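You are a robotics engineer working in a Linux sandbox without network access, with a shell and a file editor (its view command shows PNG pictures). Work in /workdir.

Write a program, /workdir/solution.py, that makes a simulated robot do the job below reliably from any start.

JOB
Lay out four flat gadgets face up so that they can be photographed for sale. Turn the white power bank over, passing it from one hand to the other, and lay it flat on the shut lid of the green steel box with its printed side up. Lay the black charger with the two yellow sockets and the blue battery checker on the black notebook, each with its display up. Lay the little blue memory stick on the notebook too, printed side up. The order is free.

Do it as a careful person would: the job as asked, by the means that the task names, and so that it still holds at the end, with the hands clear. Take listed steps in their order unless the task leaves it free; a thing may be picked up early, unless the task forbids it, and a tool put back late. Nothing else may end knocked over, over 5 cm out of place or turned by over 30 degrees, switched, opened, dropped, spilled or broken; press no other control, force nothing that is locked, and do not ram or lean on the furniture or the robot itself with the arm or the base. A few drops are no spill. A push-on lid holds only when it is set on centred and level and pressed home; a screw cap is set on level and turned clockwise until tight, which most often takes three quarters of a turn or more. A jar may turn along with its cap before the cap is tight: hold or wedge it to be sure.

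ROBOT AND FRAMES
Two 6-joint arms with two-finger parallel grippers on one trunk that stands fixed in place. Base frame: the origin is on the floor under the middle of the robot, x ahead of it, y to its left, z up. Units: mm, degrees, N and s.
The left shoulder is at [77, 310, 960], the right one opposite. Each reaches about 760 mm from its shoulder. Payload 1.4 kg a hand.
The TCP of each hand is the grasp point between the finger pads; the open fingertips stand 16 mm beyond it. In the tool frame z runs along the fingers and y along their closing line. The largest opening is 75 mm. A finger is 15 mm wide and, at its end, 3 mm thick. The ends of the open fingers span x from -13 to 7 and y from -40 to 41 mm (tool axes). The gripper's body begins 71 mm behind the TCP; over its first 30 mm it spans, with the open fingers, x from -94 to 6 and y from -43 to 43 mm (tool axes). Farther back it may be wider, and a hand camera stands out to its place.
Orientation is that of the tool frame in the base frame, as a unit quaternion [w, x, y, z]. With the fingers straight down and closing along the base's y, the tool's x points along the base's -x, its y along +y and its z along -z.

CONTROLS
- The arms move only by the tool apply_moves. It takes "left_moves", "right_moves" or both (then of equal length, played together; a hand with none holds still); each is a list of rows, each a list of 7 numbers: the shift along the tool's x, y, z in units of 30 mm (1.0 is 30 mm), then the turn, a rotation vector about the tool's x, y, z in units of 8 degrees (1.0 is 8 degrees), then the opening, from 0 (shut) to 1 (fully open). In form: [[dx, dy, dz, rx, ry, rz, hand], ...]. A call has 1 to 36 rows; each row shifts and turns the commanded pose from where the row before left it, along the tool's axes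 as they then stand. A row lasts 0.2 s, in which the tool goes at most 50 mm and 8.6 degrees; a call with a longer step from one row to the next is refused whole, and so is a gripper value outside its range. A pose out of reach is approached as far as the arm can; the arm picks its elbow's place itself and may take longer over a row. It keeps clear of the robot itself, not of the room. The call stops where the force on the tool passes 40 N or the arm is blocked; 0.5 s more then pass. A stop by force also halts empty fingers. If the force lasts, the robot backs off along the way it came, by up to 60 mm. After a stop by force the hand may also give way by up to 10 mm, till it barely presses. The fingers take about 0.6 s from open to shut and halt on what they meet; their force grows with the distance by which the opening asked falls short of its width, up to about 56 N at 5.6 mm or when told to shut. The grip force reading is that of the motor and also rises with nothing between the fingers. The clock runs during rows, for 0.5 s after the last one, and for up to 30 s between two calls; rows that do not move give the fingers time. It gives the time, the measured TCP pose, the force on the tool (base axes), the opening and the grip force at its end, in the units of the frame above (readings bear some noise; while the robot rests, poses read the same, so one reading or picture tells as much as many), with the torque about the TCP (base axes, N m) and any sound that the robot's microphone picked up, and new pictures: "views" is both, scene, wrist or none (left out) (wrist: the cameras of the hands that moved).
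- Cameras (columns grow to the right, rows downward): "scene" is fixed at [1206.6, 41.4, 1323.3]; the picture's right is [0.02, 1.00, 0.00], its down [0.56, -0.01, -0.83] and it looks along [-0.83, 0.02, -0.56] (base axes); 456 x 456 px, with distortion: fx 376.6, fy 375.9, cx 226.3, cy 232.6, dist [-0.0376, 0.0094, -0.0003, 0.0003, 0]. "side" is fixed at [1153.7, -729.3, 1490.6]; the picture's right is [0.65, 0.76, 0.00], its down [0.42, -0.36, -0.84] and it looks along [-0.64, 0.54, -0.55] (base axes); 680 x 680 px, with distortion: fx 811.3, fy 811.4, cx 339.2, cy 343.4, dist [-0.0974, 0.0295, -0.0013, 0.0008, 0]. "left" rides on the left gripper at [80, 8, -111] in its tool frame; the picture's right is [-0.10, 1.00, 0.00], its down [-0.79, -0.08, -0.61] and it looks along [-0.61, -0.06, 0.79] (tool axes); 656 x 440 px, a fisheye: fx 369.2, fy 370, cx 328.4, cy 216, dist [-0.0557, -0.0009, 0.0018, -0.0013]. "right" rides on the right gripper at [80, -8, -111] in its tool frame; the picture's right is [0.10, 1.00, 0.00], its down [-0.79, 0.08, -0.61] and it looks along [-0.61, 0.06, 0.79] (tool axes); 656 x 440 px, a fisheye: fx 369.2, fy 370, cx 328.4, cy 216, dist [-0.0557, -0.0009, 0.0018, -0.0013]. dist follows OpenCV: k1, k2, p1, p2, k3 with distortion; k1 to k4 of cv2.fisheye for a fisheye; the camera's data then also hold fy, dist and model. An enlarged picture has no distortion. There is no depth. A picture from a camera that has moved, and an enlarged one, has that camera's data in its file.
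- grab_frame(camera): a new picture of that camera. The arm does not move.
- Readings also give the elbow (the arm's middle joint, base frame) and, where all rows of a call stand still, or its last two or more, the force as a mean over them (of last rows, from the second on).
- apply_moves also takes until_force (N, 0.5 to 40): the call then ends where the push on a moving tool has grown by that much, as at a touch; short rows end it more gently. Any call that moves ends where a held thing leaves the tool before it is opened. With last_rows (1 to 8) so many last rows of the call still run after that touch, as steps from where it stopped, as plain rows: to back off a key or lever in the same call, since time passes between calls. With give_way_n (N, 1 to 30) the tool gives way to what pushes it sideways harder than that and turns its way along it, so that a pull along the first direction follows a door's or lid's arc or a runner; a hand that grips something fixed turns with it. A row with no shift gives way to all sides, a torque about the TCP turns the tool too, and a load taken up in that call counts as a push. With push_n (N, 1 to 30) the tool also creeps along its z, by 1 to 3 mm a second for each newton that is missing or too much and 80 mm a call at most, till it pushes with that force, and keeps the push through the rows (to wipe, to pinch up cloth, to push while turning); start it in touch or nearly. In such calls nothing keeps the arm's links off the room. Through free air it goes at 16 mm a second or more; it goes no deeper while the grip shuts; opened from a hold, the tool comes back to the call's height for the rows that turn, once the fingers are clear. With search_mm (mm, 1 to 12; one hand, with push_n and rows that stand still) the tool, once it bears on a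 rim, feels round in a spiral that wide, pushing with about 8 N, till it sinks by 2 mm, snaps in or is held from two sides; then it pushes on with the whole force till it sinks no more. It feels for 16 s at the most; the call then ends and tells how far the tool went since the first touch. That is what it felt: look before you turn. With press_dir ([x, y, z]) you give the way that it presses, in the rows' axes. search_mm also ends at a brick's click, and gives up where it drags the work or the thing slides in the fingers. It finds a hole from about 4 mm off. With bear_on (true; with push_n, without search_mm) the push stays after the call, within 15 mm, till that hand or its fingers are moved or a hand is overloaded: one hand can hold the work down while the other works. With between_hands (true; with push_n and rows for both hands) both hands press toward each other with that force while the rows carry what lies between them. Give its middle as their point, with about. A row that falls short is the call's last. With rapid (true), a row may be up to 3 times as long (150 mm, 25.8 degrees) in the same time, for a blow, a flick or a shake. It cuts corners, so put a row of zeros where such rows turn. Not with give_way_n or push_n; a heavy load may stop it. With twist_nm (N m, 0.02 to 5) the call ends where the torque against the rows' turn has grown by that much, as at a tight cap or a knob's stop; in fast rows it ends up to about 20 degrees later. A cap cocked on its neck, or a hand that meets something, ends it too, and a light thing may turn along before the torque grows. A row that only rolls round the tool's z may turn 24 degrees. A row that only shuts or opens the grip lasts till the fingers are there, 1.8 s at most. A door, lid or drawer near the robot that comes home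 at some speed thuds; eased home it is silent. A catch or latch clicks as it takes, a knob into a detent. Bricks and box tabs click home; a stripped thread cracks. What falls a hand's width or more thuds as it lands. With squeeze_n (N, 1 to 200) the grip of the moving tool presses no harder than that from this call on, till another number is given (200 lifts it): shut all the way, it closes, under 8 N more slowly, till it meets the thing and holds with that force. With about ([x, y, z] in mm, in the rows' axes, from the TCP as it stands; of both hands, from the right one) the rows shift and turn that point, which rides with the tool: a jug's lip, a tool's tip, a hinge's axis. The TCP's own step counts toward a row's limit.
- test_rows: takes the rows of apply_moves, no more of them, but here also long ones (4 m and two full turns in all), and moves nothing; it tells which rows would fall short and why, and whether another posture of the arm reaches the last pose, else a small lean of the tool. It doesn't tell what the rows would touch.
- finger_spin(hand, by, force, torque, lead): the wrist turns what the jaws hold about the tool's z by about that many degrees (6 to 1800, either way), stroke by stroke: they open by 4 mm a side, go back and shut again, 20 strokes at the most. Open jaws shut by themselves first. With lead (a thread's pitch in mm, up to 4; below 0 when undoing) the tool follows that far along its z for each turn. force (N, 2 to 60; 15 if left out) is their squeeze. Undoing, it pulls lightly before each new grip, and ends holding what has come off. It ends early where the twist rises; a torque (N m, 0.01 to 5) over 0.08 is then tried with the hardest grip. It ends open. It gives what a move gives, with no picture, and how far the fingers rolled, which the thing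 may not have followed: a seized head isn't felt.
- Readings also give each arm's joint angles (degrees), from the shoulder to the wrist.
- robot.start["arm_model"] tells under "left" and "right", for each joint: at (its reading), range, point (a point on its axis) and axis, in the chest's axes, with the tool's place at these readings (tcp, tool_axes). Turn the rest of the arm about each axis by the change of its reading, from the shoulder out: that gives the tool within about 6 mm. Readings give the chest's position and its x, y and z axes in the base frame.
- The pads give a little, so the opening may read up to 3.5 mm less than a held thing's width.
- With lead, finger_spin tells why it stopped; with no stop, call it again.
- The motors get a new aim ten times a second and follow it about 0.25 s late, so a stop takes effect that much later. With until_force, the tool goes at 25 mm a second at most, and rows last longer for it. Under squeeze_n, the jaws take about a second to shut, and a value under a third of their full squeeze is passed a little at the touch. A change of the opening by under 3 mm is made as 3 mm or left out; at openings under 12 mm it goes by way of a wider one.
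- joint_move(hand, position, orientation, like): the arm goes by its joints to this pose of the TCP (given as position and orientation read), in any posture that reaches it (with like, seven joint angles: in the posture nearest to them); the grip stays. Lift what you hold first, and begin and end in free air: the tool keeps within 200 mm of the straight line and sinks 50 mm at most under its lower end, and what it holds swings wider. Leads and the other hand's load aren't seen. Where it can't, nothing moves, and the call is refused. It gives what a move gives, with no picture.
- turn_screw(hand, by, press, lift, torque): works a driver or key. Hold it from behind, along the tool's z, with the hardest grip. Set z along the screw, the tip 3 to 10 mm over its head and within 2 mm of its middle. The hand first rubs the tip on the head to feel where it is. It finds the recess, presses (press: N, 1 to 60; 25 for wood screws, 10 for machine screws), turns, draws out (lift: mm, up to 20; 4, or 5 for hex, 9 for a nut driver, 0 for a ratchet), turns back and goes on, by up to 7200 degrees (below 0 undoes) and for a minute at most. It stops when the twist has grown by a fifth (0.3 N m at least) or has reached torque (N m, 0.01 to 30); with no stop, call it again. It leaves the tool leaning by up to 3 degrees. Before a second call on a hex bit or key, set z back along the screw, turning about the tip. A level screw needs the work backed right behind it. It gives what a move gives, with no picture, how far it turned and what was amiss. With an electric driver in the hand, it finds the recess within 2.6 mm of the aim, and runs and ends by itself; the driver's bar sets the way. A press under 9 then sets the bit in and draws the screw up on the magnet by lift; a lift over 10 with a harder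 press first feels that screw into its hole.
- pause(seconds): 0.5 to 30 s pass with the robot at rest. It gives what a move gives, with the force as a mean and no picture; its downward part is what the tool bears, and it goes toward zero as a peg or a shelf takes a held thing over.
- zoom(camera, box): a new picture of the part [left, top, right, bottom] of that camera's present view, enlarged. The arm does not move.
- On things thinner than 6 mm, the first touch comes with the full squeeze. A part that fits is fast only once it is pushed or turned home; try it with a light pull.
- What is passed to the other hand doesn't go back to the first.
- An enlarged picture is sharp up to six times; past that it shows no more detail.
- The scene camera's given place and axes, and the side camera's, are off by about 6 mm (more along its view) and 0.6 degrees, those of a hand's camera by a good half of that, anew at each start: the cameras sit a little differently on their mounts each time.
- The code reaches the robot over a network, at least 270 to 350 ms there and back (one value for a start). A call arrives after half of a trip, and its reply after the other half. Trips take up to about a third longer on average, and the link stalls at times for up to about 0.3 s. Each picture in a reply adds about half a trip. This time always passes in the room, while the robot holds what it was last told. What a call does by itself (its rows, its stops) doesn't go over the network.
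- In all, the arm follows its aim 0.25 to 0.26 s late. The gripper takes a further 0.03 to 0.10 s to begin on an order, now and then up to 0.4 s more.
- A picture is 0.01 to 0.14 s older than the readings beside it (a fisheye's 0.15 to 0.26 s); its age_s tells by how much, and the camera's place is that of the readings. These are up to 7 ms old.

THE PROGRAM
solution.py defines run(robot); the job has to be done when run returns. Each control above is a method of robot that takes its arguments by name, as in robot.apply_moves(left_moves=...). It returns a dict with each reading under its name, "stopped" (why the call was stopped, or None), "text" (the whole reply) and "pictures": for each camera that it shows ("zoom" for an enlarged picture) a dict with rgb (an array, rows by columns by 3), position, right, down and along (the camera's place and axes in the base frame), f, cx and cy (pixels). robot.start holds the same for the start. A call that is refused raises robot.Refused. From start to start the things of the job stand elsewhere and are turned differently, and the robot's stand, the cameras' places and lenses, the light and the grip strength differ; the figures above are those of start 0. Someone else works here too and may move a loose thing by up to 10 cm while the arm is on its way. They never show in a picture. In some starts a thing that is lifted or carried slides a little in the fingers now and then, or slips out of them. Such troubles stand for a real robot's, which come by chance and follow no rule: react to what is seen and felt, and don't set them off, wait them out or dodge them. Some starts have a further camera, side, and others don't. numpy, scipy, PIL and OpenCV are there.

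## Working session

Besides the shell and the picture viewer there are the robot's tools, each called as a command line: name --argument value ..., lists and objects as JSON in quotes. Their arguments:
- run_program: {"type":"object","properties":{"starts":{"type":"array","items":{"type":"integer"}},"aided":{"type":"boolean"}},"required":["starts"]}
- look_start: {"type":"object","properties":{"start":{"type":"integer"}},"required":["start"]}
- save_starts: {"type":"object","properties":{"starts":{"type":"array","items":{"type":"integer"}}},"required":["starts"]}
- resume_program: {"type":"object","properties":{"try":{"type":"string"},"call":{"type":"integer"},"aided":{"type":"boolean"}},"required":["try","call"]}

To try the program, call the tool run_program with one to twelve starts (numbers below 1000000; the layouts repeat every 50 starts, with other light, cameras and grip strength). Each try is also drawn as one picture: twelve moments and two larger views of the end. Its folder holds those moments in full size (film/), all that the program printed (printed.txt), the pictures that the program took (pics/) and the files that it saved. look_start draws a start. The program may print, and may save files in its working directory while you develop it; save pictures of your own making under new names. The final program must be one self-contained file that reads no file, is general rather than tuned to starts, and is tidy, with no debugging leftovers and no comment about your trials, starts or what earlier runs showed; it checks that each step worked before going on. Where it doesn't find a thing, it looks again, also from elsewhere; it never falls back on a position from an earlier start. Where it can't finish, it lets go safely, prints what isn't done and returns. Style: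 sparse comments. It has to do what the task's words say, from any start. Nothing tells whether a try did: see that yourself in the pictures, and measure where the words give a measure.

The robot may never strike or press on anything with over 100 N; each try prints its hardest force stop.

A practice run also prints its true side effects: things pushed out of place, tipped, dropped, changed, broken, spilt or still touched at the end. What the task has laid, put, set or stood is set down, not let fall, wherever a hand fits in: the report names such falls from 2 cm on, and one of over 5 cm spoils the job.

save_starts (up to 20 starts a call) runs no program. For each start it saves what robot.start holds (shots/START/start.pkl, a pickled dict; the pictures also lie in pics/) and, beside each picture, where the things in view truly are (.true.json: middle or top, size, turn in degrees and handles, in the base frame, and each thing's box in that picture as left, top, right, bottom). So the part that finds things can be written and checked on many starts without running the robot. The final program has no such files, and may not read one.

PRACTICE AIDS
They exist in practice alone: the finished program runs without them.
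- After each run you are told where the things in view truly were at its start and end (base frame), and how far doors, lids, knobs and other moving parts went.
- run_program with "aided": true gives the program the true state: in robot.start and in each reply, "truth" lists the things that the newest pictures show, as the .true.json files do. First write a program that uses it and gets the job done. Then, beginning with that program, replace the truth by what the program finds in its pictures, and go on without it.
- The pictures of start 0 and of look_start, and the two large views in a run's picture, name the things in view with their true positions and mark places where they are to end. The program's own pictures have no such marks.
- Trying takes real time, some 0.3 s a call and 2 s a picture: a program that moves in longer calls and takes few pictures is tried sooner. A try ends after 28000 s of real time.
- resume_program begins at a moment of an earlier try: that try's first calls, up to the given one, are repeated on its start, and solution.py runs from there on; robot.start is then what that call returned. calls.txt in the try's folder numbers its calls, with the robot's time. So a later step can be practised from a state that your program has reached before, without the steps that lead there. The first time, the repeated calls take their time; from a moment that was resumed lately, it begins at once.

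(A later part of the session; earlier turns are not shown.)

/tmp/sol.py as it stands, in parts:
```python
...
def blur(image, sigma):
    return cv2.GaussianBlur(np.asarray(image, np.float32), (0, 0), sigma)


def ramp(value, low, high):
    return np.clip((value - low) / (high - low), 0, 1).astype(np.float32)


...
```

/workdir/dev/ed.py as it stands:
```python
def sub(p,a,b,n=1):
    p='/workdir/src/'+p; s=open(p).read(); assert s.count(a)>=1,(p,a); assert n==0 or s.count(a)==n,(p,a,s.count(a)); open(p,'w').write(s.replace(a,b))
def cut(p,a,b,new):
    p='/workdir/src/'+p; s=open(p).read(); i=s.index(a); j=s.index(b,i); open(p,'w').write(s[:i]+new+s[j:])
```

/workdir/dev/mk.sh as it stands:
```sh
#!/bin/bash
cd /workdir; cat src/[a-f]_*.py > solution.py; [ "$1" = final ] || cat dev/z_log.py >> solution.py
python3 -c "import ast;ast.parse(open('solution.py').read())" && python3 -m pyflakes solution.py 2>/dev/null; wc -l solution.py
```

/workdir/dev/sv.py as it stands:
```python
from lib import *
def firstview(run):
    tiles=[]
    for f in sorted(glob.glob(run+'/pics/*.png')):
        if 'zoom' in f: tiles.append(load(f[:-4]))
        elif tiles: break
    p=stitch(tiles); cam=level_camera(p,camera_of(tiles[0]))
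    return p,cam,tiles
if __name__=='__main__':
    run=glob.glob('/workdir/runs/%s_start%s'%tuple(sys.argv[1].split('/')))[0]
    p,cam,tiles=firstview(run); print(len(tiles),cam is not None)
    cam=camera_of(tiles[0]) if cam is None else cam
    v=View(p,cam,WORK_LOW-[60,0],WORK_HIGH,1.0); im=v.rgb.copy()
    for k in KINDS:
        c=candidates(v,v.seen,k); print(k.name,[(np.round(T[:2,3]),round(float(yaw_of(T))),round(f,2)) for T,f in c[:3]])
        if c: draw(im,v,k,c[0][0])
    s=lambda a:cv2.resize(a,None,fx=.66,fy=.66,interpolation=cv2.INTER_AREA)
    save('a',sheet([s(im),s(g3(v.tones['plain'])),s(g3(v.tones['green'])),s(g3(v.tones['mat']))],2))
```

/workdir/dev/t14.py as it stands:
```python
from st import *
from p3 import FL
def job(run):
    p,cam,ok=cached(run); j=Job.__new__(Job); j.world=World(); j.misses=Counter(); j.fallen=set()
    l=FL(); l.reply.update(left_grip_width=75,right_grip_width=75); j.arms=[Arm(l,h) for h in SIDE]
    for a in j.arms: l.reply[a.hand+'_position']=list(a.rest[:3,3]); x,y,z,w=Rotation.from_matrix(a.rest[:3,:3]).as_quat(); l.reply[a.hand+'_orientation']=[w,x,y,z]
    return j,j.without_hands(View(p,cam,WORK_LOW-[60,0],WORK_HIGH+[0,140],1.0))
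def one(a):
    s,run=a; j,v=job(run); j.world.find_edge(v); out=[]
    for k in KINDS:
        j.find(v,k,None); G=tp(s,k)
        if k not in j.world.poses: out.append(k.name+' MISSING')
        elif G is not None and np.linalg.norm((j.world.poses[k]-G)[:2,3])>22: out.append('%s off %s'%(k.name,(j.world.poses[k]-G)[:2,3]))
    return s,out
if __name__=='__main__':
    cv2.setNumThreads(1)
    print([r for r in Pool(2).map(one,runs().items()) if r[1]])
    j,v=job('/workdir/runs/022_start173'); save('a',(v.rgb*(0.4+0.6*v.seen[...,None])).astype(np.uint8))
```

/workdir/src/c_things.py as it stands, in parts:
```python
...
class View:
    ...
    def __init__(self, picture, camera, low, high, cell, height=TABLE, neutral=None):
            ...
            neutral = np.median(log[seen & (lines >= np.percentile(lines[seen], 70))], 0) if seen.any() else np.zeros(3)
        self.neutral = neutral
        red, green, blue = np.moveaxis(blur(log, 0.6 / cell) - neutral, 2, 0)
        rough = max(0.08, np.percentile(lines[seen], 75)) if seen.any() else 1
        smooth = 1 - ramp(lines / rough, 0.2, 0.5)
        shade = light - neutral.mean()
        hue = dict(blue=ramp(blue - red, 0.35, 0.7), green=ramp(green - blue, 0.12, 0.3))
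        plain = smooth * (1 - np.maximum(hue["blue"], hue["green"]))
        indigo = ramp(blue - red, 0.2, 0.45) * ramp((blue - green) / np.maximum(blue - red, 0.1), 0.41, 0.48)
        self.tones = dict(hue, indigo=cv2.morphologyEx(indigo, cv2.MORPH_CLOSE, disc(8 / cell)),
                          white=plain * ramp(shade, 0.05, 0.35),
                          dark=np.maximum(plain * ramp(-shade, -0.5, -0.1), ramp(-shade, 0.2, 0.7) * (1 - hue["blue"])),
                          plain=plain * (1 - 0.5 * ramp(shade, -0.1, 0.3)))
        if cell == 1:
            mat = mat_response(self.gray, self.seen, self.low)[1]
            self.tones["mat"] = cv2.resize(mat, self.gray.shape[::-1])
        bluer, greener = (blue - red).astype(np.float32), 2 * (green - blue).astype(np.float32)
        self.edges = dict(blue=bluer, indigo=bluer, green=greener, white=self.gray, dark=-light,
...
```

```bash
cd /workdir/dev; python3 - <<'E'
from ed import *
sub('c_things.py','''        indigo = ramp(blue - red, 0.2, 0.45) * ramp((blue - green) / np.maximum(blue - red, 0.1), 0.41, 0.48)
''','''        clipped = ramp(blur(self.rgb[..., 2], 0.6 / cell), 222, 240)   # too bright to tell the blues apart
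        reddish = ramp((blue - green) / np.maximum(blue - red, 0.1), 0.41, 0.48)
        indigo = ramp(blue - red, 0.2, 0.45) * np.maximum(reddish, clipped)
''')
E
./mk.sh; python3 sv.py 023/204 | tail -1; time python3 t14.py
```

```text
1896 solution.py
memory stick [(array([ 419., -360.]), -156, 0.99), (array([ 428., -356.]), 27, 0.66), (array([308.,  36.]), 50, 0.53)]
[(115, ['power bank MISSING']), (165, ['power bank MISSING'])]
real	4m2.680s
user	7m33.122s
sys	0m1.003s
```

run_program --starts '[209,210,211,212,213,214,215,216,217,218,219,220]'

```text
start 209: the program ran to its end; ended at 257 s after 151 calls; force stops 0; side effects: none; picture: runs/024_start209/film.png
truly, at the start (base frame, mm): power bank middle [429.0, 92.0, 728.0], turned 87.0 degrees; battery box lid middle [419.0, 248.0, 792.0], turned to -0.0 degrees (shut 0.0, open 105.0); black dual charger middle [312.0, -221.0, 736.0], turned -80.0 degrees; notebook middle [553.0, -85.0, 726.0], turned -84.0 degrees; blue battery checker middle [370.0, 12.0, 729.0], turned 169.0 degrees; usb stick middle [479.0, -401.0, 724.0], turned -25.0 degrees; dual charger start key middle [313.0, -259.0, 753.0], slid to -0.0 (shut 0.0, open 2.0); dual charger store key middle [304.0, -261.0, 753.0], slid to -0.0 (shut 0.0, open 2.0); dual charger current roller middle [332.0, -256.0, 751.0], turned to -0.0 degrees (shut 0.0, open 360.0); dual charger power inlet middle [344.0, -235.0, 734.0], slid to -0.0 (shut 0.0, open 0.0); green steel battery box middle [420.0, 244.0, 757.0], turned 0.0 degrees; battery checker socket middle [375.0, 36.0, 729.0], slid to -0.0 (shut 0.0, open 0.0); battery box catch middle [420.0, 167.0, 799.0], turned to 0.0 degrees (shut 0.0, open 90.0); mug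 middle [585.0, 510.0, 767.0], turned 30.0 degrees; lid middle [585.0, 630.0, 930.0], turned -90.0 degrees; sponge middle [585.0, 400.0, 736.0]
truly, at the end (base frame, mm): power bank middle [417.0, 255.0, 801.0], turned -89.0 degrees; battery box lid middle [419.0, 248.0, 792.0], turned to -0.0 degrees (shut 0.0, open 105.0); black dual charger middle [583.0, -70.0, 749.0], turned -174.0 degrees; notebook middle [553.0, -85.0, 726.0], turned -84.0 degrees; blue battery checker middle [484.0, -80.0, 742.0], turned 96.0 degrees; usb stick middle [508.0, -146.0, 737.0], turned 6.0 degrees; battery box catch middle [420.0, 167.0, 799.0], turned to 0.0 degrees (shut 0.0, open 90.0); green steel battery box middle [420.0, 244.0, 757.0], turned 0.0 degrees; kitchen scale middle [380.0, -550.0, 729.0], turned -90.0 degrees; kitchen scale tare button middle [294.0, -605.0, 739.0], slid to -0.0 (shut 0.0, open 2.0); battery checker socket middle [508.0, -78.0, 742.0], slid to -0.0 (shut 0.0, open 0.0); blue flight battery middle [601.0, 279.0, 733.0], turned 3.0 degrees; dual charger current roller middle [547.0, -88.0, 764.0], turned to -0.0 degrees (shut 0.0, open 360.0); sponge middle [585.0, 400.0, 736.0]
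truly, parts that move: battery box lid turns from 0 (shut) to 105 (open) degrees: -0 at the start, -0 to -0 on the way, -0 at the end; dual charger start key slides from 0 (shut) to 2 (open) mm: -0 at the start, -0 to -0 on the way, -0 at the end; dual charger store key slides from 0 (shut) to 2 (open) mm: -0 at the start, -0 to -0 on the way, -0 at the end; dual charger current roller turns from 0 (shut) to 360 (open) degrees: -0 at the start, -0 to -0 on the way, -0 at the end; dual charger power inlet slides from 0 (shut) to 0 (open) mm: -0 at the start, -0 to -0 on the way, -0 at the end; battery checker socket slides from 0 (shut) to 0 (open) mm: -0 at the start, -0 to 0.3 on the way, -0 at the end; battery box catch turns from 0 (shut) to 90 (open) degrees: 0 at the start, 0 to 0 on the way, 0 at the end; kitchen scale tare button slides from 0 (shut) to 2 (open) mm: -0 at the start, -0 to -0 on the way, -0 at the end
Done: all four things lie in their places.
calls 151 t 252

start 210: the program ran to its end; ended at 391 s after 223 calls; force stops 0; side effects: none; picture: runs/024_start210/film.png
truly, at the start (base frame, mm): power bank middle [379.0, 142.0, 728.0], turned 87.0 degrees; battery box lid middle [369.0, 298.0, 792.0], turned to -0.0 degrees (shut 0.0, open 105.0); black dual charger middle [251.0, -269.0, 736.0], turned 171.0 degrees; notebook middle [485.0, -13.0, 726.0], turned -96.0 degrees; blue battery checker middle [249.0, -127.0, 729.0], turned -90.0 degrees; usb stick middle [378.0, -289.0, 724.0], turned 4.0 degrees; dual charger left socket middle [270.0, -242.0, 734.0], slid to -0.0 (shut 0.0, open 0.0); dual charger right socket middle [242.0, -238.0, 734.0], slid to -0.0 (shut 0.0, open 0.0); dual charger store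 key middle [216.0, -248.0, 753.0], slid to -0.0 (shut 0.0, open 2.0); dual charger start key middle [214.0, -258.0, 753.0], slid to -0.0 (shut 0.0, open 2.0); steel parts dish middle [555.0, -235.0, 741.0], turned -90.0 degrees; dual charger current roller middle [211.0, -277.0, 751.0], turned to -0.0 degrees (shut 0.0, open 360.0); battery box catch middle [370.0, 217.0, 799.0], turned to 0.0 degrees (shut 0.0, open 90.0); battery checker socket middle [224.0, -127.0, 729.0], slid to -0.0 (shut 0.0, open 0.0); hex key middle [550.0, -380.0, 722.0], turned 0.0 degrees; kitchen scale middle [330.0, -500.0, 729.0], turned -90.0 degrees
truly, at the end (base frame, mm): power bank middle [361.0, 300.0, 801.0], turned -90.0 degrees; battery box lid middle [369.0, 298.0, 792.0], turned to -0.0 degrees (shut 0.0, open 105.0); black dual charger middle [542.0, -33.0, 749.0], turned 84.0 degrees; notebook middle [485.0, -13.0, 726.0], turned -96.0 degrees; blue battery checker middle [444.0, -3.0, 742.0], turned 174.0 degrees; usb stick middle [455.0, -61.0, 737.0], turned -6.0 degrees; kitchen scale middle [330.0, -500.0, 729.0], turned -90.0 degrees; kitchen scale tare button middle [244.0, -555.0, 739.0], slid to -0.0 (shut 0.0, open 2.0); green steel battery box middle [370.0, 294.0, 757.0], turned 0.0 degrees; battery box catch middle [370.0, 217.0, 799.0], turned to 0.0 degrees (shut 0.0, open 90.0); steel parts dish middle [555.0, -235.0, 741.0], turned -90.0 degrees; hex key middle [550.0, -380.0, 722.0], turned 0.0 degrees; pliers middle [517.0, -532.0, 728.0], turned -85.0 degrees; battery checker socket middle [447.0, 21.0, 742.0], slid to -0.0 (shut 0.0, open 0.0)
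truly, parts that move: battery box lid turns from 0 (shut) to 105 (open) degrees: -0 at the start, -0 to -0 on the way, -0 at the end; dual charger left socket slides from 0 (shut) to 0 (open) mm: -0 at the start, -0 to 0.3 on the way, -0 at the end; dual charger right socket slides from 0 (shut) to 0 (open) mm: -0 at the start, -0 to -0 on the way, -0 at the end; dual charger store key slides from 0 (shut) to 2 (open) mm: -0 at the start, -0 to -0 on the way, -0 at the end; dual charger start key slides from 0 (shut) to 2 (open) mm: -0 at the start, -0 to -0 on the way, -0 at the end; dual charger current roller turns from 0 (shut) to 360 (open) degrees: -0 at the start, -0 to -0 on the way, -0 at the end; battery box catch turns from 0 (shut) to 90 (open) degrees: 0 at the start, 0 to 0 on the way, 0 at the end; battery checker socket slides from 0 (shut) to 0 (open) mm: -0 at the start, -0 to 0.3 on the way, -0 at the end
Setback: the checker was moved
Done: all four things lie in their places.
calls 223 t 385

start 211: the program ran to its end; ended at 334 s after 207 calls; force stops 0; side effects: none; picture: runs/024_start211/film.png
truly, at the start (base frame, mm): power bank middle [431.0, 155.0, 728.0], turned 75.0 degrees; battery box lid middle [419.0, 298.0, 792.0], turned to -0.0 degrees (shut 0.0, open 105.0); black dual charger middle [307.0, -224.0, 736.0], turned -167.0 degrees; notebook middle [601.0, -19.0, 726.0], turned 8.0 degrees; blue battery checker middle [346.0, 92.0, 729.0], turned -119.0 degrees; usb stick middle [428.0, -307.0, 724.0], turned -124.0 degrees; dual charger store key middle [267.0, -218.0, 753.0], slid to -0.0 (shut 0.0, open 2.0); dual charger left socket middle [314.0, -192.0, 734.0], slid to -0.0 (shut 0.0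, open 0.0); dual charger start key middle [269.0, -227.0, 753.0], slid to -0.0 (shut 0.0, open 2.0); dual charger right socket middle [287.0, -198.0, 734.0], slid to -0.0 (shut 0.0, open 0.0); dual charger current roller middle [273.0, -246.0, 751.0], turned to -0.0 degrees (shut 0.0, open 360.0); battery checker socket middle [325.0, 104.0, 729.0], slid to -0.0 (shut 0.0, open 0.0); green steel battery box middle [420.0, 294.0, 757.0], turned 0.0 degrees; battery box catch middle [420.0, 217.0, 799.0], turned to 0.0 degrees (shut 0.0, open 90.0); steel parts dish middle [605.0, -235.0, 741.0], turned -90.0 degrees; lid middle [585.0, 680.0, 930.0], turned -90.0 degrees
truly, at the end (base frame, mm): power bank middle [419.0, 303.0, 801.0], turned -90.0 degrees; battery box lid middle [419.0, 298.0, 792.0], turned to -0.0 degrees (shut 0.0, open 105.0); black dual charger middle [609.0, -42.0, 749.0], turned -172.0 degrees; notebook middle [601.0, -19.0, 726.0], turned 8.0 degrees; blue battery checker middle [585.0, 33.0, 742.0], turned -172.0 degrees; usb stick middle [603.0, -102.0, 737.0], turned -172.0 degrees; battery box catch middle [420.0, 217.0, 799.0], turned to 0.0 degrees (shut 0.0, open 90.0); green steel battery box middle [420.0, 294.0, 757.0], turned 0.0 degrees; kitchen scale middle [380.0, -500.0, 729.0], turned -90.0 degrees; kitchen scale tare button middle [294.0, -555.0, 739.0], slid to -0.0 (shut 0.0, open 2.0); green flight battery middle [601.0, 263.0, 733.0], turned -2.0 degrees; blue flight battery middle [601.0, 329.0, 733.0], turned 3.0 degrees; orange flight battery middle [601.0, 198.0, 733.0], turned 1.0 degrees
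truly, parts that move: battery box lid turns from 0 (shut) to 105 (open) degrees: -0 at the start, -0 to -0 on the way, -0 at the end; dual charger store key slides from 0 (shut) to 2 (open) mm: -0 at the start, -0 to -0 on the way, -0 at the end; dual charger left socket slides from 0 (shut) to 0 (open) mm: -0 at the start, -0 to 0.3 on the way, -0 at the end; dual charger start key slides from 0 (shut) to 2 (open) mm: -0 at the start, -0 to -0 on the way, -0 at the end; dual charger right socket slides from 0 (shut) to 0 (open) mm: -0 at the start, -0 to 0.3 on the way, -0 at the end; dual charger current roller turns from 0 (shut) to 360 (open) degrees: -0 at the start, -0 to -0 on the way, -0 at the end; battery checker socket slides from 0 (shut) to 0 (open) mm: -0 at the start, -0 to 0.3 on the way, -0 at the end; battery box catch turns from 0 (shut) to 90 (open) degrees: 0 at the start, 0 to 0 on the way, 0 at the end
Done: all four things lie in their places.
calls 207 t 329

start 212: the program ran to its end; ended at 258 s after 147 calls; force stops 0; side effects: none; picture: runs/024_start212/film.png
truly, at the start (base frame, mm): power bank middle [389.0, 52.0, 728.0], turned 72.0 degrees; battery box lid middle [369.0, 198.0, 792.0], turned to -0.0 degrees (shut 0.0, open 105.0); black dual charger middle [263.0, -273.0, 736.0], turned 142.0 degrees; notebook middle [514.0, -122.0, 726.0], turned -70.0 degrees; blue battery checker middle [306.0, 5.0, 729.0], turned 158.0 degrees; usb stick middle [386.0, -262.0, 724.0], turned -178.0 degrees; battery box catch middle [370.0, 117.0, 799.0], turned to 0.0 degrees (shut 0.0, open 90.0); dual charger store key middle [242.0, -238.0, 753.0], slid to -0.0 (shut 0.0, open 2.0); dual charger start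 key middle [236.0, -246.0, 753.0], slid to -0.0 (shut 0.0, open 2.0); dual charger left socket middle [292.0, -258.0, 734.0], slid to -0.0 (shut 0.0, open 0.0); green steel battery box middle [370.0, 194.0, 757.0], turned 0.0 degrees; dual charger right socket middle [270.0, -241.0, 734.0], slid to -0.0 (shut 0.0, open 0.0); battery checker socket middle [316.0, 28.0, 729.0], slid to -0.0 (shut 0.0, open 0.0); dual charger current roller middle [224.0, -261.0, 751.0], turned to -0.0 degrees (shut 0.0, open 360.0); dual charger power inlet middle [229.0, -284.0, 734.0], slid to -0.0 (shut 0.0, open 0.0); orange flight battery middle [551.0, 98.0, 733.0], turned 1.0 degrees
truly, at the end (base frame, mm): power bank middle [372.0, 205.0, 801.0], turned -90.0 degrees; battery box lid middle [369.0, 198.0, 792.0], turned to -0.0 degrees (shut 0.0, open 105.0); black dual charger middle [530.0, -116.0, 749.0], turned 109.0 degrees; notebook middle [514.0, -122.0, 726.0], turned -70.0 degrees; blue battery checker middle [459.0, -160.0, 742.0], turned -70.0 degrees; usb stick middle [442.0, -100.0, 737.0], turned -160.0 degrees; battery box catch middle [370.0, 117.0, 799.0], turned to 0.0 degrees (shut 0.0, open 90.0); green steel battery box middle [370.0, 194.0, 757.0], turned 0.0 degrees; battery checker socket middle [435.0, -168.0, 742.0], slid to -0.0 (shut 0.0, open 0.0); sponge middle [535.0, 350.0, 736.0]; mug middle [535.0, 460.0, 767.0], turned 30.0 degrees; dual charger power inlet middle [496.0, -107.0, 747.0], slid to -0.0 (shut 0.0, open 0.0); blue flight battery middle [551.0, 228.0, 733.0], turned 3.0 degrees; kitchen scale middle [330.0, -600.0, 729.0], turned -90.0 degrees; dual charger current roller middle [504.0, -85.0, 764.0], turned to -0.0 degrees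 (shut 0.0, open 360.0); steel parts dish middle [555.0, -335.0, 741.0], turned -90.0 degrees
truly, parts that move: battery box lid turns from 0 (shut) to 105 (open) degrees: -0 at the start, -0 to -0 on the way, -0 at the end; battery box catch turns from 0 (shut) to 90 (open) degrees: 0 at the start, 0 to 0 on the way, 0 at the end; dual charger store key slides from 0 (shut) to 2 (open) mm: -0 at the start, -0 to -0 on the way, -0 at the end; dual charger start key slides from 0 (shut) to 2 (open) mm: -0 at the start, -0 to -0 on the way, -0 at the end; dual charger left socket slides from 0 (shut) to 0 (open) mm: -0 at the start, -0 to 0.3 on the way, -0 at the end; dual charger right socket slides from 0 (shut) to 0 (open) mm: -0 at the start, -0 to -0 on the way, -0 at the end; battery checker socket slides from 0 (shut) to 0 (open) mm: -0 at the start, -0 to -0 on the way, -0 at the end; dual charger current roller turns from 0 (shut) to 360 (open) degrees: -0 at the start, -0 to -0 on the way, -0 at the end
Setback: the memory stick was moved
Done: all four things lie in their places.
calls 147 t 254

start 213: the program ran to its end; ended at 274 s after 166 calls; force stops 0; side effects: none; picture: runs/024_start213/film.png
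truly, at the start (base frame, mm): power bank middle [429.0, 142.0, 728.0], turned 87.0 degrees; battery box lid middle [419.0, 298.0, 792.0], turned to -0.0 degrees (shut 0.0, open 105.0); black dual charger middle [309.0, -210.0, 736.0], turned -109.0 degrees; notebook middle [600.0, -61.0, 726.0], turned 90.0 degrees; blue battery checker middle [445.0, 68.0, 729.0], turned 175.0 degrees; usb stick middle [444.0, -275.0, 724.0], turned -146.0 degrees; dual charger left socket middle [286.0, -187.0, 734.0], slid to -0.0 (shut 0.0, open 0.0); dual charger store key middle [282.0, -241.0, 753.0], slid to -0.0 (shut 0.0, open 2.0); dual charger start key middle [291.0, -244.0, 753.0], slid to -0.0 (shut 0.0, open 2.0); dual charger current roller middle [310.0, -251.0, 751.0], turned to -0.0 degrees (shut 0.0, open 360.0); dual charger right socket middle [277.0, -213.0, 734.0], slid to -0.0 (shut 0.0, open 0.0); battery box catch middle [420.0, 217.0, 799.0], turned to 0.0 degrees (shut 0.0, open 90.0); dual charger power inlet middle [330.0, -238.0, 734.0], slid to -0.0 (shut 0.0, open 0.0); green steel battery box middle [420.0, 294.0, 757.0], turned 0.0 degrees; purple flight battery middle [601.0, 132.0, 733.0], turned -4.0 degrees; steel parts dish middle [605.0, -235.0, 741.0], turned -90.0 degrees
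truly, at the end (base frame, mm): power bank middle [418.0, 306.0, 801.0], turned -90.0 degrees; battery box lid middle [419.0, 298.0, 792.0], turned to -0.0 degrees (shut 0.0, open 105.0); black dual charger middle [633.0, -83.0, 749.0], turned -180.0 degrees; notebook middle [600.0, -61.0, 726.0], turned 90.0 degrees; blue battery checker middle [534.0, -75.0, 742.0], turned -90.0 degrees; usb stick middle [546.0, -11.0, 737.0], turned -180.0 degrees; battery box catch middle [420.0, 217.0, 799.0], turned to 0.0 degrees (shut 0.0, open 90.0); green steel battery box middle [420.0, 294.0, 757.0], turned 0.0 degrees; kitchen scale middle [380.0, -500.0, 729.0], turned -90.0 degrees; kitchen scale tare button middle [294.0, -555.0, 739.0], slid to -0.0 (shut 0.0, open 2.0); battery checker socket middle [510.0, -74.0, 742.0], slid to -0.0 (shut 0.0, open 0.0); green flight battery middle [601.0, 262.0, 733.0], turned -2.0 degrees; blue flight battery middle [601.0, 328.0, 733.0], turned 3.0 degrees; orange flight battery middle [601.0, 198.0, 733.0], turned 1.0 degrees; steel parts dish middle [605.0, -235.0, 741.0], turned -90.0 degrees
truly, parts that move: battery box lid turns from 0 (shut) to 105 (open) degrees: -0 at the start, -0 to -0 on the way, -0 at the end; dual charger left socket slides from 0 (shut) to 0 (open) mm: -0 at the start, -0 to -0 on the way, -0 at the end; dual charger store key slides from 0 (shut) to 2 (open) mm: -0 at the start, -0 to -0 on the way, -0 at the end; dual charger start key slides from 0 (shut) to 2 (open) mm: -0 at the start, -0 to -0 on the way, -0 at the end; dual charger current roller turns from 0 (shut) to 360 (open) degrees: -0 at the start, -0 to -0 on the way, -0 at the end; dual charger right socket slides from 0 (shut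) to 0 (open) mm: -0 at the start, -0 to 0.3 on the way, -0 at the end; battery box catch turns from 0 (shut) to 90 (open) degrees: 0 at the start, 0 to 0 on the way, 0 at the end; dual charger power inlet slides from 0 (shut) to 0 (open) mm: -0 at the start, -0 to 0.3 on the way, -0 at the end
Done: all four things lie in their places.
calls 166 t 269

start 214: the program ran to its end; ended at 242 s after 143 calls; force stops 0; side effects: none; picture: runs/024_start214/film.png
truly, at the start (base frame, mm): power bank middle [429.0, 92.0, 728.0], turned 87.0 degrees; battery box lid middle [419.0, 248.0, 792.0], turned to -0.0 degrees (shut 0.0, open 105.0); black dual charger middle [335.0, -170.0, 736.0], turned 141.0 degrees; notebook middle [540.0, -120.0, 726.0], turned -90.0 degrees; blue battery checker middle [341.0, 21.0, 729.0], turned -117.0 degrees; usb stick middle [373.0, -320.0, 724.0], turned -176.0 degrees; battery box catch middle [420.0, 167.0, 799.0], turned to 0.0 degrees (shut 0.0, open 90.0); green steel battery box middle [420.0, 244.0, 757.0], turned 0.0 degrees; battery checker socket middle [319.0, 32.0, 729.0], slid to -0.0 (shut 0.0, open 0.0); dual charger store key middle [315.0, -135.0, 753.0], slid to -0.0 (shut 0.0, open 2.0); dual charger start key middle [309.0, -142.0, 753.0], slid to -0.0 (shut 0.0, open 2.0); dual charger current roller middle [297.0, -157.0, 751.0], turned to -0.0 degrees (shut 0.0, open 360.0); dual charger right socket middle [343.0, -138.0, 734.0], slid to -0.0 (shut 0.0, open 0.0); dual charger left socket middle [365.0, -156.0, 734.0], slid to -0.0 (shut 0.0, open 0.0); orange flight battery middle [601.0, 148.0, 733.0], turned 1.0 degrees; purple flight battery middle [601.0, 82.0, 733.0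], turned -4.0 degrees
truly, at the end (base frame, mm): power bank middle [420.0, 254.0, 801.0], turned -90.0 degrees; battery box lid middle [419.0, 248.0, 792.0], turned to -0.0 degrees (shut 0.0, open 105.0); black dual charger middle [563.0, -124.0, 749.0], turned -91.0 degrees; notebook middle [540.0, -120.0, 726.0], turned -90.0 degrees; blue battery checker middle [470.0, -141.0, 742.0], turned 89.0 degrees; usb stick middle [479.0, -78.0, 737.0], turned -180.0 degrees; battery box catch middle [420.0, 167.0, 799.0], turned to 0.0 degrees (shut 0.0, open 90.0); green steel battery box middle [420.0, 244.0, 757.0], turned 0.0 degrees; kitchen scale middle [380.0, -550.0, 729.0], turned -90.0 degrees; kitchen scale tare button middle [294.0, -605.0, 739.0], slid to -0.0 (shut 0.0, open 2.0); battery checker socket middle [494.0, -142.0, 742.0], slid to -0.0 (shut 0.0, open 0.0); dual charger store key middle [548.0, -162.0, 766.0], slid to -0.0 (shut 0.0, open 2.0); dual charger start key middle [557.0, -162.0, 766.0], slid to -0.0 (shut 0.0, open 2.0); dual charger right socket middle [533.0, -137.0, 747.0], slid to -0.0 (shut 0.0, open 0.0); dual charger left socket middle [534.0, -109.0, 747.0], slid to -0.0 (shut 0.0, open 0.0); dual charger current roller middle [577.0, -162.0, 764.0], turned to -0.0 degrees (shut 0.0, open 360.0)
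truly, parts that move: battery box lid turns from 0 (shut) to 105 (open) degrees: -0 at the start, -0 to -0 on the way, -0 at the end; battery box catch turns from 0 (shut) to 90 (open) degrees: 0 at the start, 0 to 0 on the way, 0 at the end; battery checker socket slides from 0 (shut) to 0 (open) mm: -0 at the start, -0 to 0.3 on the way, -0 at the end; dual charger store key slides from 0 (shut) to 2 (open) mm: -0 at the start, -0 to -0 on the way, -0 at the end; dual charger start key slides from 0 (shut) to 2 (open) mm: -0 at the start, -0 to -0 on the way, -0 at the end; dual charger current roller turns from 0 (shut) to 360 (open) degrees: -0 at the start, -0 to -0 on the way, -0 at the end; dual charger right socket slides from 0 (shut) to 0 (open) mm: -0 at the start, -0 to -0 on the way, -0 at the end; dual charger left socket slides from 0 (shut) to 0 (open) mm: -0 at the start, -0 to -0 on the way, -0 at the end
Done: all four things lie in their places.
calls 143 t 237

start 215: the program ran to its end; ended at 1761 s after 1159 calls; force stops 0; side effects: power bank doesn't lie flat; picture: runs/024_start215/film.png
truly, at the start (base frame, mm): power bank middle [374.0, 153.0, 737.0], turned 84.0 degrees; battery box lid middle [369.0, 298.0, 792.0], turned to -0.0 degrees (shut 0.0, open 105.0); black dual charger middle [242.0, -207.0, 736.0], turned 87.0 degrees; notebook middle [586.0, -55.0, 726.0], turned 92.0 degrees; blue battery checker middle [292.0, 103.0, 729.0], turned 180.0 degrees; usb stick middle [356.0, -195.0, 724.0], turned 7.0 degrees; battery box catch middle [370.0, 217.0, 799.0], turned to 0.0 degrees (shut 0.0, open 90.0); dual charger store key middle [259.0, -170.0, 753.0], slid to -0.0 (shut 0.0, open 2.0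); dual charger start key middle [249.0, -169.0, 753.0], slid to -0.0 (shut 0.0, open 2.0); green steel battery box middle [370.0, 294.0, 757.0], turned 0.0 degrees; dual charger current roller middle [230.0, -168.0, 751.0], turned to -0.0 degrees (shut 0.0, open 360.0); battery checker socket middle [292.0, 127.0, 729.0], slid to -0.0 (shut 0.0, open 0.0); dual charger right socket middle [272.0, -195.0, 734.0], slid to -0.0 (shut 0.0, open 0.0); dual charger left socket middle [271.0, -223.0, 734.0], slid to -0.0 (shut 0.0, open 0.0); dual charger power inlet middle [213.0, -186.0, 734.0], slid to -0.0 (shut 0.0, open 0.0); orange flight battery middle [551.0, 198.0, 733.0], turned 1.0 degrees
truly, at the end (base frame, mm): power bank middle [374.0, 155.0, 737.0], turned 85.0 degrees; battery box lid middle [369.0, 298.0, 792.0], turned to -0.0 degrees (shut 0.0, open 105.0); black dual charger middle [623.0, -27.0, 749.0], turned 2.0 degrees; notebook middle [587.0, -55.0, 726.0], turned 92.0 degrees; blue battery checker middle [292.0, 103.0, 729.0], turned 180.0 degrees; usb stick middle [528.0, -103.0, 737.0], turned 2.0 degrees; battery box catch middle [370.0, 217.0, 799.0], turned to 0.0 degrees (shut 0.0, open 90.0); green steel battery box middle [370.0, 294.0, 757.0], turned 0.0 degrees; kitchen scale middle [330.0, -500.0, 729.0], turned -90.0 degrees; kitchen scale tare button middle [244.0, -555.0, 739.0], slid to -0.0 (shut 0.0, open 2.0); blue flight battery middle [551.0, 329.0, 733.0], turned 3.0 degrees; green flight battery middle [551.0, 263.0, 733.0], turned -2.0 degrees; orange flight battery middle [551.0, 198.0, 733.0], turned 1.0 degrees; steel parts dish middle [555.0, -235.0, 741.0], turned -90.0 degrees; sponge middle [535.0, 450.0, 736.0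]; hex key middle [550.0, -380.0, 722.0], turned 0.0 degrees
truly, parts that move: battery box lid turns from 0 (shut) to 105 (open) degrees: -0 at the start, -0 to -0 on the way, -0 at the end; battery box catch turns from 0 (shut) to 90 (open) degrees: 0 at the start, 0 to 0 on the way, 0 at the end; dual charger store key slides from 0 (shut) to 2 (open) mm: -0 at the start, -0 to -0 on the way, -0 at the end; dual charger start key slides from 0 (shut) to 2 (open) mm: -0 at the start, -0 to -0 on the way, -0 at the end; dual charger current roller turns from 0 (shut) to 360 (open) degrees: -0 at the start, -0 to -0 on the way, -0 at the end; battery checker socket slides from 0 (shut) to 0 (open) mm: -0 at the start, -0 to -0 on the way, -0 at the end; dual charger right socket slides from 0 (shut) to 0 (open) mm: -0 at the start, -0 to 0.3 on the way, -0 at the end; dual charger left socket slides from 0 (shut) to 0 (open) mm: -0 at the start, -0 to 0.3 on the way, -0 at the end
Setback: the place for the charger is out of reach
Setback: the fingers don't get round the checker
Setback: the right arm was stopped: stopped in row 6 (right hand): the held thing left the tool; the commanded pose is now the measured one
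Not done: the checker doesn't lie on the notebook; the power bank doesn't lie on the box; the power bank lies face down
calls 1159 t 1760

start 216: the program ran to its end; ended at 285 s after 166 calls; force stops 0; side effects: none; picture: runs/024_start216/film.png
truly, at the start (base frame, mm): power bank middle [379.0, 42.0, 728.0], turned 87.0 degrees; battery box lid middle [369.0, 198.0, 792.0], turned to -0.0 degrees (shut 0.0, open 105.0); black dual charger middle [299.0, -350.0, 736.0], turned 128.0 degrees; notebook middle [541.0, -97.0, 726.0], turned -79.0 degrees; blue battery checker middle [312.0, -95.0, 729.0], turned 172.0 degrees; usb stick middle [403.0, -430.0, 724.0], turned 95.0 degrees; dual charger store key middle [288.0, -311.0, 753.0], slid to -0.0 (shut 0.0, open 2.0); dual charger start key middle [280.0, -317.0, 753.0], slid to -0.0 (shut 0.0, open 2.0); dual charger current roller middle [265.0, -329.0, 751.0], turned to -0.0 degrees (shut 0.0, open 360.0); dual charger right socket middle [314.0, -321.0, 734.0], slid to -0.0 (shut 0.0, open 0.0); dual charger left socket middle [331.0, -343.0, 734.0], slid to -0.0 (shut 0.0, open 0.0); mug middle [535.0, 460.0, 767.0], turned 30.0 degrees; green steel battery box middle [370.0, 194.0, 757.0], turned 0.0 degrees; battery checker socket middle [316.0, -71.0, 729.0], slid to -0.0 (shut 0.0, open 0.0); sponge middle [535.0, 350.0, 736.0]; water bottle middle [535.0, 580.0, 826.0], turned -90.0 degrees
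truly, at the end (base frame, mm): power bank middle [367.0, 204.0, 801.0], turned -89.0 degrees; battery box lid middle [369.0, 198.0, 792.0], turned to -0.0 degrees (shut 0.0, open 105.0); black dual charger middle [575.0, -123.0, 749.0], turned -170.0 degrees; notebook middle [541.0, -97.0, 726.0], turned -79.0 degrees; blue battery checker middle [478.0, -139.0, 742.0], turned 100.0 degrees; usb stick middle [487.0, -71.0, 737.0], turned -169.0 degrees; battery box catch middle [370.0, 117.0, 799.0], turned to 0.0 degrees (shut 0.0, open 90.0); green steel battery box middle [370.0, 194.0, 757.0], turned 0.0 degrees; sponge middle [535.0, 350.0, 736.0]; kitchen scale middle [330.0, -600.0, 729.0], turned -90.0 degrees; battery checker socket middle [502.0, -135.0, 742.0], slid to -0.0 (shut 0.0, open 0.0); mug middle [535.0, 460.0, 767.0], turned 30.0 degrees; blue flight battery middle [551.0, 228.0, 733.0], turned 3.0 degrees; steel parts dish middle [555.0, -335.0, 741.0], turned -90.0 degrees; dual charger current roller middle [540.0, -144.0, 764.0], turned to -0.0 degrees (shut 0.0, open 360.0); dual charger start key middle [537.0, -124.0, 766.0], slid to -0.0 (shut 0.0, open 2.0)
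truly, parts that move: battery box lid turns from 0 (shut) to 105 (open) degrees: -0 at the start, -0 to -0 on the way, -0 at the end; dual charger store key slides from 0 (shut) to 2 (open) mm: -0 at the start, -0 to -0 on the way, -0 at the end; dual charger start key slides from 0 (shut) to 2 (open) mm: -0 at the start, -0 to -0 on the way, -0 at the end; dual charger current roller turns from 0 (shut) to 360 (open) degrees: -0 at the start, -0 to -0 on the way, -0 at the end; dual charger right socket slides from 0 (shut) to 0 (open) mm: -0 at the start, -0 to 0.3 on the way, -0 at the end; dual charger left socket slides from 0 (shut) to 0 (open) mm: -0 at the start, -0 to 0.3 on the way, -0 at the end; battery checker socket slides from 0 (shut) to 0 (open) mm: -0 at the start, -0 to 0.3 on the way, -0 at the end; battery box catch turns from 0 (shut) to 90 (open) degrees: 0 at the start, 0 to 0 on the way, 0 at the end
Setback: the memory stick was moved
Done: all four things lie in their places.
calls 166 t 280

start 217: the program ran to its end; ended at 324 s after 207 calls; force stops 0; side effects: none; picture: runs/024_start217/film.png
truly, at the start (base frame, mm): power bank middle [475.0, 120.0, 728.0], turned 105.0 degrees; battery box lid middle [469.0, 248.0, 792.0], turned to -0.0 degrees (shut 0.0, open 105.0); black dual charger middle [342.0, -118.0, 736.0], turned 103.0 degrees; notebook middle [590.0, -120.0, 726.0], turned -90.0 degrees; blue battery checker middle [502.0, 39.0, 729.0], turned -46.0 degrees; usb stick middle [397.0, -320.0, 724.0], turned 5.0 degrees; dual charger store key middle [348.0, -78.0, 753.0], slid to -0.0 (shut 0.0, open 2.0); dual charger start key middle [339.0, -80.0, 753.0], slid to -0.0 (shut 0.0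, open 2.0); dual charger current roller middle [320.0, -84.0, 751.0], turned to -0.0 degrees (shut 0.0, open 360.0); dual charger left socket middle [374.0, -126.0, 734.0], slid to -0.0 (shut 0.0, open 0.0); dual charger right socket middle [368.0, -98.0, 734.0], slid to -0.0 (shut 0.0, open 0.0); dual charger power inlet middle [309.0, -105.0, 734.0], slid to -0.0 (shut 0.0, open 0.0); battery checker socket middle [484.0, 23.0, 729.0], slid to -0.0 (shut 0.0, open 0.0); battery box catch middle [470.0, 167.0, 799.0], turned to 0.0 degrees (shut 0.0, open 90.0); green steel battery box middle [470.0, 244.0, 757.0], turned 0.0 degrees; steel parts dish middle [655.0, -285.0, 741.0], turned -90.0 degrees
truly, at the end (base frame, mm): power bank middle [464.0, 253.0, 801.0], turned -90.0 degrees; battery box lid middle [469.0, 248.0, 792.0], turned to -0.0 degrees (shut 0.0, open 105.0); black dual charger middle [621.0, -145.0, 749.0], turned -1.0 degrees; notebook middle [590.0, -120.0, 726.0], turned -90.0 degrees; blue battery checker middle [522.0, -141.0, 742.0], turned 90.0 degrees; usb stick middle [531.0, -79.0, 737.0], turned 1.0 degrees; battery box catch middle [470.0, 167.0, 799.0], turned to 0.0 degrees (shut 0.0, open 90.0); green steel battery box middle [470.0, 244.0, 757.0], turned 0.0 degrees; kitchen scale tare button middle [344.0, -605.0, 739.0], slid to -0.0 (shut 0.0, open 2.0); kitchen scale middle [430.0, -550.0, 729.0], turned -90.0 degrees; battery checker socket middle [546.0, -141.0, 742.0], slid to -0.0 (shut 0.0, open 0.0)
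truly, parts that move: battery box lid turns from 0 (shut) to 105 (open) degrees: -0 at the start, -0 to -0 on the way, -0 at the end; dual charger store key slides from 0 (shut) to 2 (open) mm: -0 at the start, -0 to -0 on the way, -0 at the end; dual charger start key slides from 0 (shut) to 2 (open) mm: -0 at the start, -0 to -0 on the way, -0 at the end; dual charger current roller turns from 0 (shut) to 360 (open) degrees: -0 at the start, -0 to -0 on the way, -0 at the end; dual charger left socket slides from 0 (shut) to 0 (open) mm: -0 at the start, -0 to 0.3 on the way, -0 at the end; dual charger right socket slides from 0 (shut) to 0 (open) mm: -0 at the start, -0 to 0.3 on the way, -0 at the end; dual charger power inlet slides from 0 (shut) to 0 (open) mm: -0 at the start, -0 to -0 on the way, -0 at the end; battery checker socket slides from 0 (shut) to 0 (open) mm: -0 at the start, -0 to 0.3 on the way, -0 at the end
Setback: the memory stick was moved
Done: all four things lie in their places.
calls 207 t 318

start 218: the program ran to its end; ended at 301 s after 239 calls; force stops 0; side effects: none; picture: runs/024_start218/film.png
truly, at the start (base frame, mm): power bank middle [379.0, 92.0, 728.0], turned 87.0 degrees; battery box lid middle [369.0, 248.0, 792.0], turned to -0.0 degrees (shut 0.0, open 105.0); black dual charger middle [257.0, -249.0, 736.0], turned 30.0 degrees; notebook middle [510.0, -46.0, 726.0], turned 86.0 degrees; blue battery checker middle [281.0, 2.0, 729.0], turned -170.0 degrees; usb stick middle [343.0, -385.0, 724.0], turned 140.0 degrees; battery box catch middle [370.0, 167.0, 799.0], turned to 0.0 degrees (shut 0.0, open 90.0); dual charger start key middle [293.0, -235.0, 753.0], slid to -0.0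 (shut 0.0, open 2.0); dual charger current roller middle [283.0, -218.0, 751.0], turned to -0.0 degrees (shut 0.0, open 360.0); dual charger store key middle [297.0, -243.0, 753.0], slid to -0.0 (shut 0.0, open 2.0); battery checker socket middle [277.0, 26.0, 729.0], slid to -0.0 (shut 0.0, open 0.0); dual charger power inlet middle [260.0, -214.0, 734.0], slid to -0.0 (shut 0.0, open 0.0); green steel battery box middle [370.0, 244.0, 757.0], turned 0.0 degrees; purple flight battery middle [551.0, 82.0, 733.0], turned -4.0 degrees; orange flight battery middle [551.0, 148.0, 733.0], turned 1.0 degrees; steel parts dish middle [555.0, -285.0, 741.0], turned -90.0 degrees
truly, at the end (base frame, mm): power bank middle [350.0, 91.0, 728.0], turned 88.0 degrees; battery box lid middle [369.0, 248.0, 792.0], turned to -0.0 degrees (shut 0.0, open 105.0); black dual charger middle [572.0, -60.0, 749.0], turned -94.0 degrees; notebook middle [510.0, -46.0, 726.0], turned 86.0 degrees; blue battery checker middle [452.0, -54.0, 742.0], turned -94.0 degrees; usb stick middle [506.0, -59.0, 737.0], turned -94.0 degrees; battery box catch middle [370.0, 167.0, 799.0], turned to 0.0 degrees (shut 0.0, open 90.0); green steel battery box middle [370.0, 244.0, 757.0], turned 0.0 degrees; kitchen scale middle [330.0, -550.0, 729.0], turned -90.0 degrees; kitchen scale tare button middle [244.0, -605.0, 739.0], slid to -0.0 (shut 0.0, open 2.0); battery checker socket middle [428.0, -52.0, 742.0], slid to -0.0 (shut 0.0, open 0.0); blue flight battery middle [551.0, 279.0, 733.0], turned 3.0 degrees; steel parts dish middle [555.0, -285.0, 741.0], turned -90.0 degrees; sponge middle [535.0, 400.0, 736.0]; green flight battery middle [551.0, 213.0, 733.0], turned -2.0 degrees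; mug middle [535.0, 510.0, 767.0], turned 30.0 degrees
truly, parts that move: battery box lid turns from 0 (shut) to 105 (open) degrees: -0 at the start, -0 to -0 on the way, -0 at the end; battery box catch turns from 0 (shut) to 90 (open) degrees: 0 at the start, 0 to 0 on the way, 0 at the end; dual charger start key slides from 0 (shut) to 2 (open) mm: -0 at the start, -0 to -0 on the way, -0 at the end; dual charger current roller turns from 0 (shut) to 360 (open) degrees: -0 at the start, -0 to -0 on the way, -0 at the end; dual charger store key slides from 0 (shut) to 2 (open) mm: -0 at the start, -0 to -0 on the way, -0 at the end; battery checker socket slides from 0 (shut) to 0 (open) mm: -0 at the start, -0 to 0.3 on the way, -0 at the end; dual charger power inlet slides from 0 (shut) to 0 (open) mm: -0 at the start, -0 to 0.3 on the way, -0 at the end; kitchen scale tare button slides from 0 (shut) to 2 (open) mm: -0 at the start, -0 to -0 on the way, -0 at the end
Setback: the memory stick was moved
Setback: the right hand can't get at the power bank
Setback: the right hand can't get at the power bank
Setback: the right hand can't get at the power bank
Setback: the right hand can't get at the power bank
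Setback: the right hand can't get at the power bank
Setback: the right hand can't get at the power bank
Setback: the right hand can't get at the power bank
Setback: the right hand can't get at the power bank
Setback: the right hand can't get at the power bank
Not done: the power bank doesn't lie on the box; the power bank lies face down
calls 239 t 252

start 219: the program ran to its end; ended at 242 s after 147 calls; force stops 0; side effects: none; picture: runs/024_start219/film.png
truly, at the start (base frame, mm): power bank middle [379.0, 42.0, 728.0], turned 87.0 degrees; battery box lid middle [369.0, 198.0, 792.0], turned to -0.0 degrees (shut 0.0, open 105.0); black dual charger middle [317.0, -238.0, 736.0], turned -77.0 degrees; notebook middle [479.0, -143.0, 726.0], turned 89.0 degrees; blue battery checker middle [308.0, -80.0, 729.0], turned -108.0 degrees; usb stick middle [356.0, -343.0, 724.0], turned -144.0 degrees; dual charger store key middle [311.0, -278.0, 753.0], slid to -0.0 (shut 0.0, open 2.0); dual charger start key middle [320.0, -276.0, 753.0], slid to -0.0 (shut 0.0, open 2.0); dual charger current roller middle [339.0, -272.0, 751.0], turned to -0.0 degrees (shut 0.0, open 360.0); dual charger right socket middle [291.0, -258.0, 734.0], slid to -0.0 (shut 0.0, open 0.0); dual charger left socket middle [285.0, -231.0, 734.0], slid to -0.0 (shut 0.0, open 0.0); dual charger power inlet middle [350.0, -250.0, 734.0], slid to -0.0 (shut 0.0, open 0.0); battery checker socket middle [285.0, -72.0, 729.0], slid to -0.0 (shut 0.0, open 0.0); mug middle [535.0, 460.0, 767.0], turned 30.0 degrees; green steel battery box middle [370.0, 194.0, 757.0], turned 0.0 degrees; water bottle middle [535.0, 580.0, 826.0], turned -90.0 degrees
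truly, at the end (base frame, mm): power bank middle [367.0, 208.0, 801.0], turned -89.0 degrees; battery box lid middle [369.0, 198.0, 792.0], turned to -0.0 degrees (shut 0.0, open 105.0); black dual charger middle [532.0, -135.0, 749.0], turned 89.0 degrees; notebook middle [479.0, -143.0, 726.0], turned 89.0 degrees; blue battery checker middle [438.0, -108.0, 742.0], turned 179.0 degrees; usb stick middle [443.0, -176.0, 737.0], turned 179.0 degrees; green steel battery box middle [370.0, 194.0, 757.0], turned 0.0 degrees; battery box catch middle [370.0, 117.0, 799.0], turned to 0.0 degrees (shut 0.0, open 90.0); battery checker socket middle [439.0, -84.0, 742.0], slid to -0.0 (shut 0.0, open 0.0); sponge middle [535.0, 350.0, 736.0]; mug middle [535.0, 460.0, 767.0], turned 30.0 degrees; dual charger power inlet middle [503.0, -115.0, 747.0], slid to -0.0 (shut 0.0, open 0.0); blue flight battery middle [551.0, 229.0, 733.0], turned 3.0 degrees; kitchen scale middle [330.0, -600.0, 729.0], turned -90.0 degrees; steel parts dish middle [555.0, -335.0, 741.0], turned -90.0 degrees; dual charger current roller middle [518.0, -97.0, 764.0], turned to -0.0 degrees (shut 0.0, open 360.0)
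truly, parts that move: battery box lid turns from 0 (shut) to 105 (open) degrees: -0 at the start, -0 to -0 on the way, -0 at the end; dual charger store key slides from 0 (shut) to 2 (open) mm: -0 at the start, -0 to -0 on the way, -0 at the end; dual charger start key slides from 0 (shut) to 2 (open) mm: -0 at the start, -0 to -0 on the way, -0 at the end; dual charger current roller turns from 0 (shut) to 360 (open) degrees: -0 at the start, -0 to -0 on the way, -0 at the end; dual charger right socket slides from 0 (shut) to 0 (open) mm: -0 at the start, -0 to 0.3 on the way, -0 at the end; dual charger left socket slides from 0 (shut) to 0 (open) mm: -0 at the start, -0 to 0.3 on the way, -0 at the end; dual charger power inlet slides from 0 (shut) to 0 (open) mm: -0 at the start, -0 to -0 on the way, -0 at the end; battery checker socket slides from 0 (shut) to 0 (open) mm: -0 at the start, -0 to 0.3 on the way, -0 at the end
Done: all four things lie in their places.
calls 147 t 237

start 220: the program ran to its end; ended at 237 s after 148 calls; force stops 0; side effects: none; picture: runs/024_start220/film.png
truly, at the start (base frame, mm): power bank middle [431.0, 54.0, 728.0], turned 107.0 degrees; battery box lid middle [419.0, 198.0, 792.0], turned to -0.0 degrees (shut 0.0, open 105.0); black dual charger middle [307.0, -284.0, 736.0], turned 158.0 degrees; notebook middle [540.0, -170.0, 726.0], turned -90.0 degrees; blue battery checker middle [472.0, -23.0, 729.0], turned -42.0 degrees; usb stick middle [397.0, -401.0, 724.0], turned -116.0 degrees; battery box catch middle [420.0, 117.0, 799.0], turned to 0.0 degrees (shut 0.0, open 90.0); dual charger store key middle [277.0, -256.0, 753.0], slid to -0.0 (shut 0.0, open 2.0); dual charger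 start key middle [274.0, -265.0, 753.0], slid to -0.0 (shut 0.0, open 2.0); dual charger current roller middle [266.0, -283.0, 751.0], turned to -0.0 degrees (shut 0.0, open 360.0); dual charger left socket middle [331.0, -262.0, 734.0], slid to -0.0 (shut 0.0, open 0.0); dual charger right socket middle [305.0, -252.0, 734.0], slid to -0.0 (shut 0.0, open 0.0); green steel battery box middle [420.0, 194.0, 757.0], turned 0.0 degrees; battery checker socket middle [455.0, -41.0, 729.0], slid to -0.0 (shut 0.0, open 0.0); orange flight battery middle [601.0, 98.0, 733.0], turned 1.0 degrees; green flight battery middle [601.0, 162.0, 733.0], turned -2.0 degrees
truly, at the end (base frame, mm): power bank middle [420.0, 204.0, 801.0], turned -89.0 degrees; battery box lid middle [419.0, 198.0, 792.0], turned to -0.0 degrees (shut 0.0, open 105.0); black dual charger middle [580.0, -182.0, 749.0], turned 90.0 degrees; notebook middle [540.0, -170.0, 726.0], turned -90.0 degrees; blue battery checker middle [490.0, -196.0, 742.0], turned 0.0 degrees; usb stick middle [492.0, -133.0, 737.0], turned -180.0 degrees; green steel battery box middle [420.0, 194.0, 757.0], turned 0.0 degrees; battery box catch middle [420.0, 117.0, 799.0], turned to 0.0 degrees (shut 0.0, open 90.0); battery checker socket middle [490.0, -220.0, 742.0], slid to -0.0 (shut 0.0, open 0.0); dual charger power inlet middle [550.0, -162.0, 747.0], slid to -0.0 (shut 0.0, open 0.0); kitchen scale middle [380.0, -600.0, 729.0], turned -90.0 degrees; dual charger current roller middle [566.0, -143.0, 764.0], turned to -0.0 degrees (shut 0.0, open 360.0); sponge middle [585.0, 350.0, 736.0]; kitchen scale tare button middle [294.0, -655.0, 739.0], slid to -0.0 (shut 0.0, open 2.0); mug middle [585.0, 460.0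, 767.0], turned 30.0 degrees; dual charger start key middle [585.0, -144.0, 766.0], slid to -0.0 (shut 0.0, open 2.0)
truly, parts that move: battery box lid turns from 0 (shut) to 105 (open) degrees: -0 at the start, -0 to -0 on the way, -0 at the end; battery box catch turns from 0 (shut) to 90 (open) degrees: 0 at the start, 0 to 0 on the way, 0 at the end; dual charger store key slides from 0 (shut) to 2 (open) mm: -0 at the start, -0 to -0 on the way, -0 at the end; dual charger start key slides from 0 (shut) to 2 (open) mm: -0 at the start, -0 to -0 on the way, -0 at the end; dual charger current roller turns from 0 (shut) to 360 (open) degrees: -0 at the start, -0 to -0 on the way, -0 at the end; dual charger left socket slides from 0 (shut) to 0 (open) mm: -0 at the start, -0 to 0.3 on the way, -0 at the end; dual charger right socket slides from 0 (shut) to 0 (open) mm: -0 at the start, -0 to 0.3 on the way, -0 at the end; battery checker socket slides from 0 (shut) to 0 (open) mm: -0 at the start, -0 to 0.3 on the way, -0 at the end
Done: all four things lie in their places.
calls 148 t 233
```

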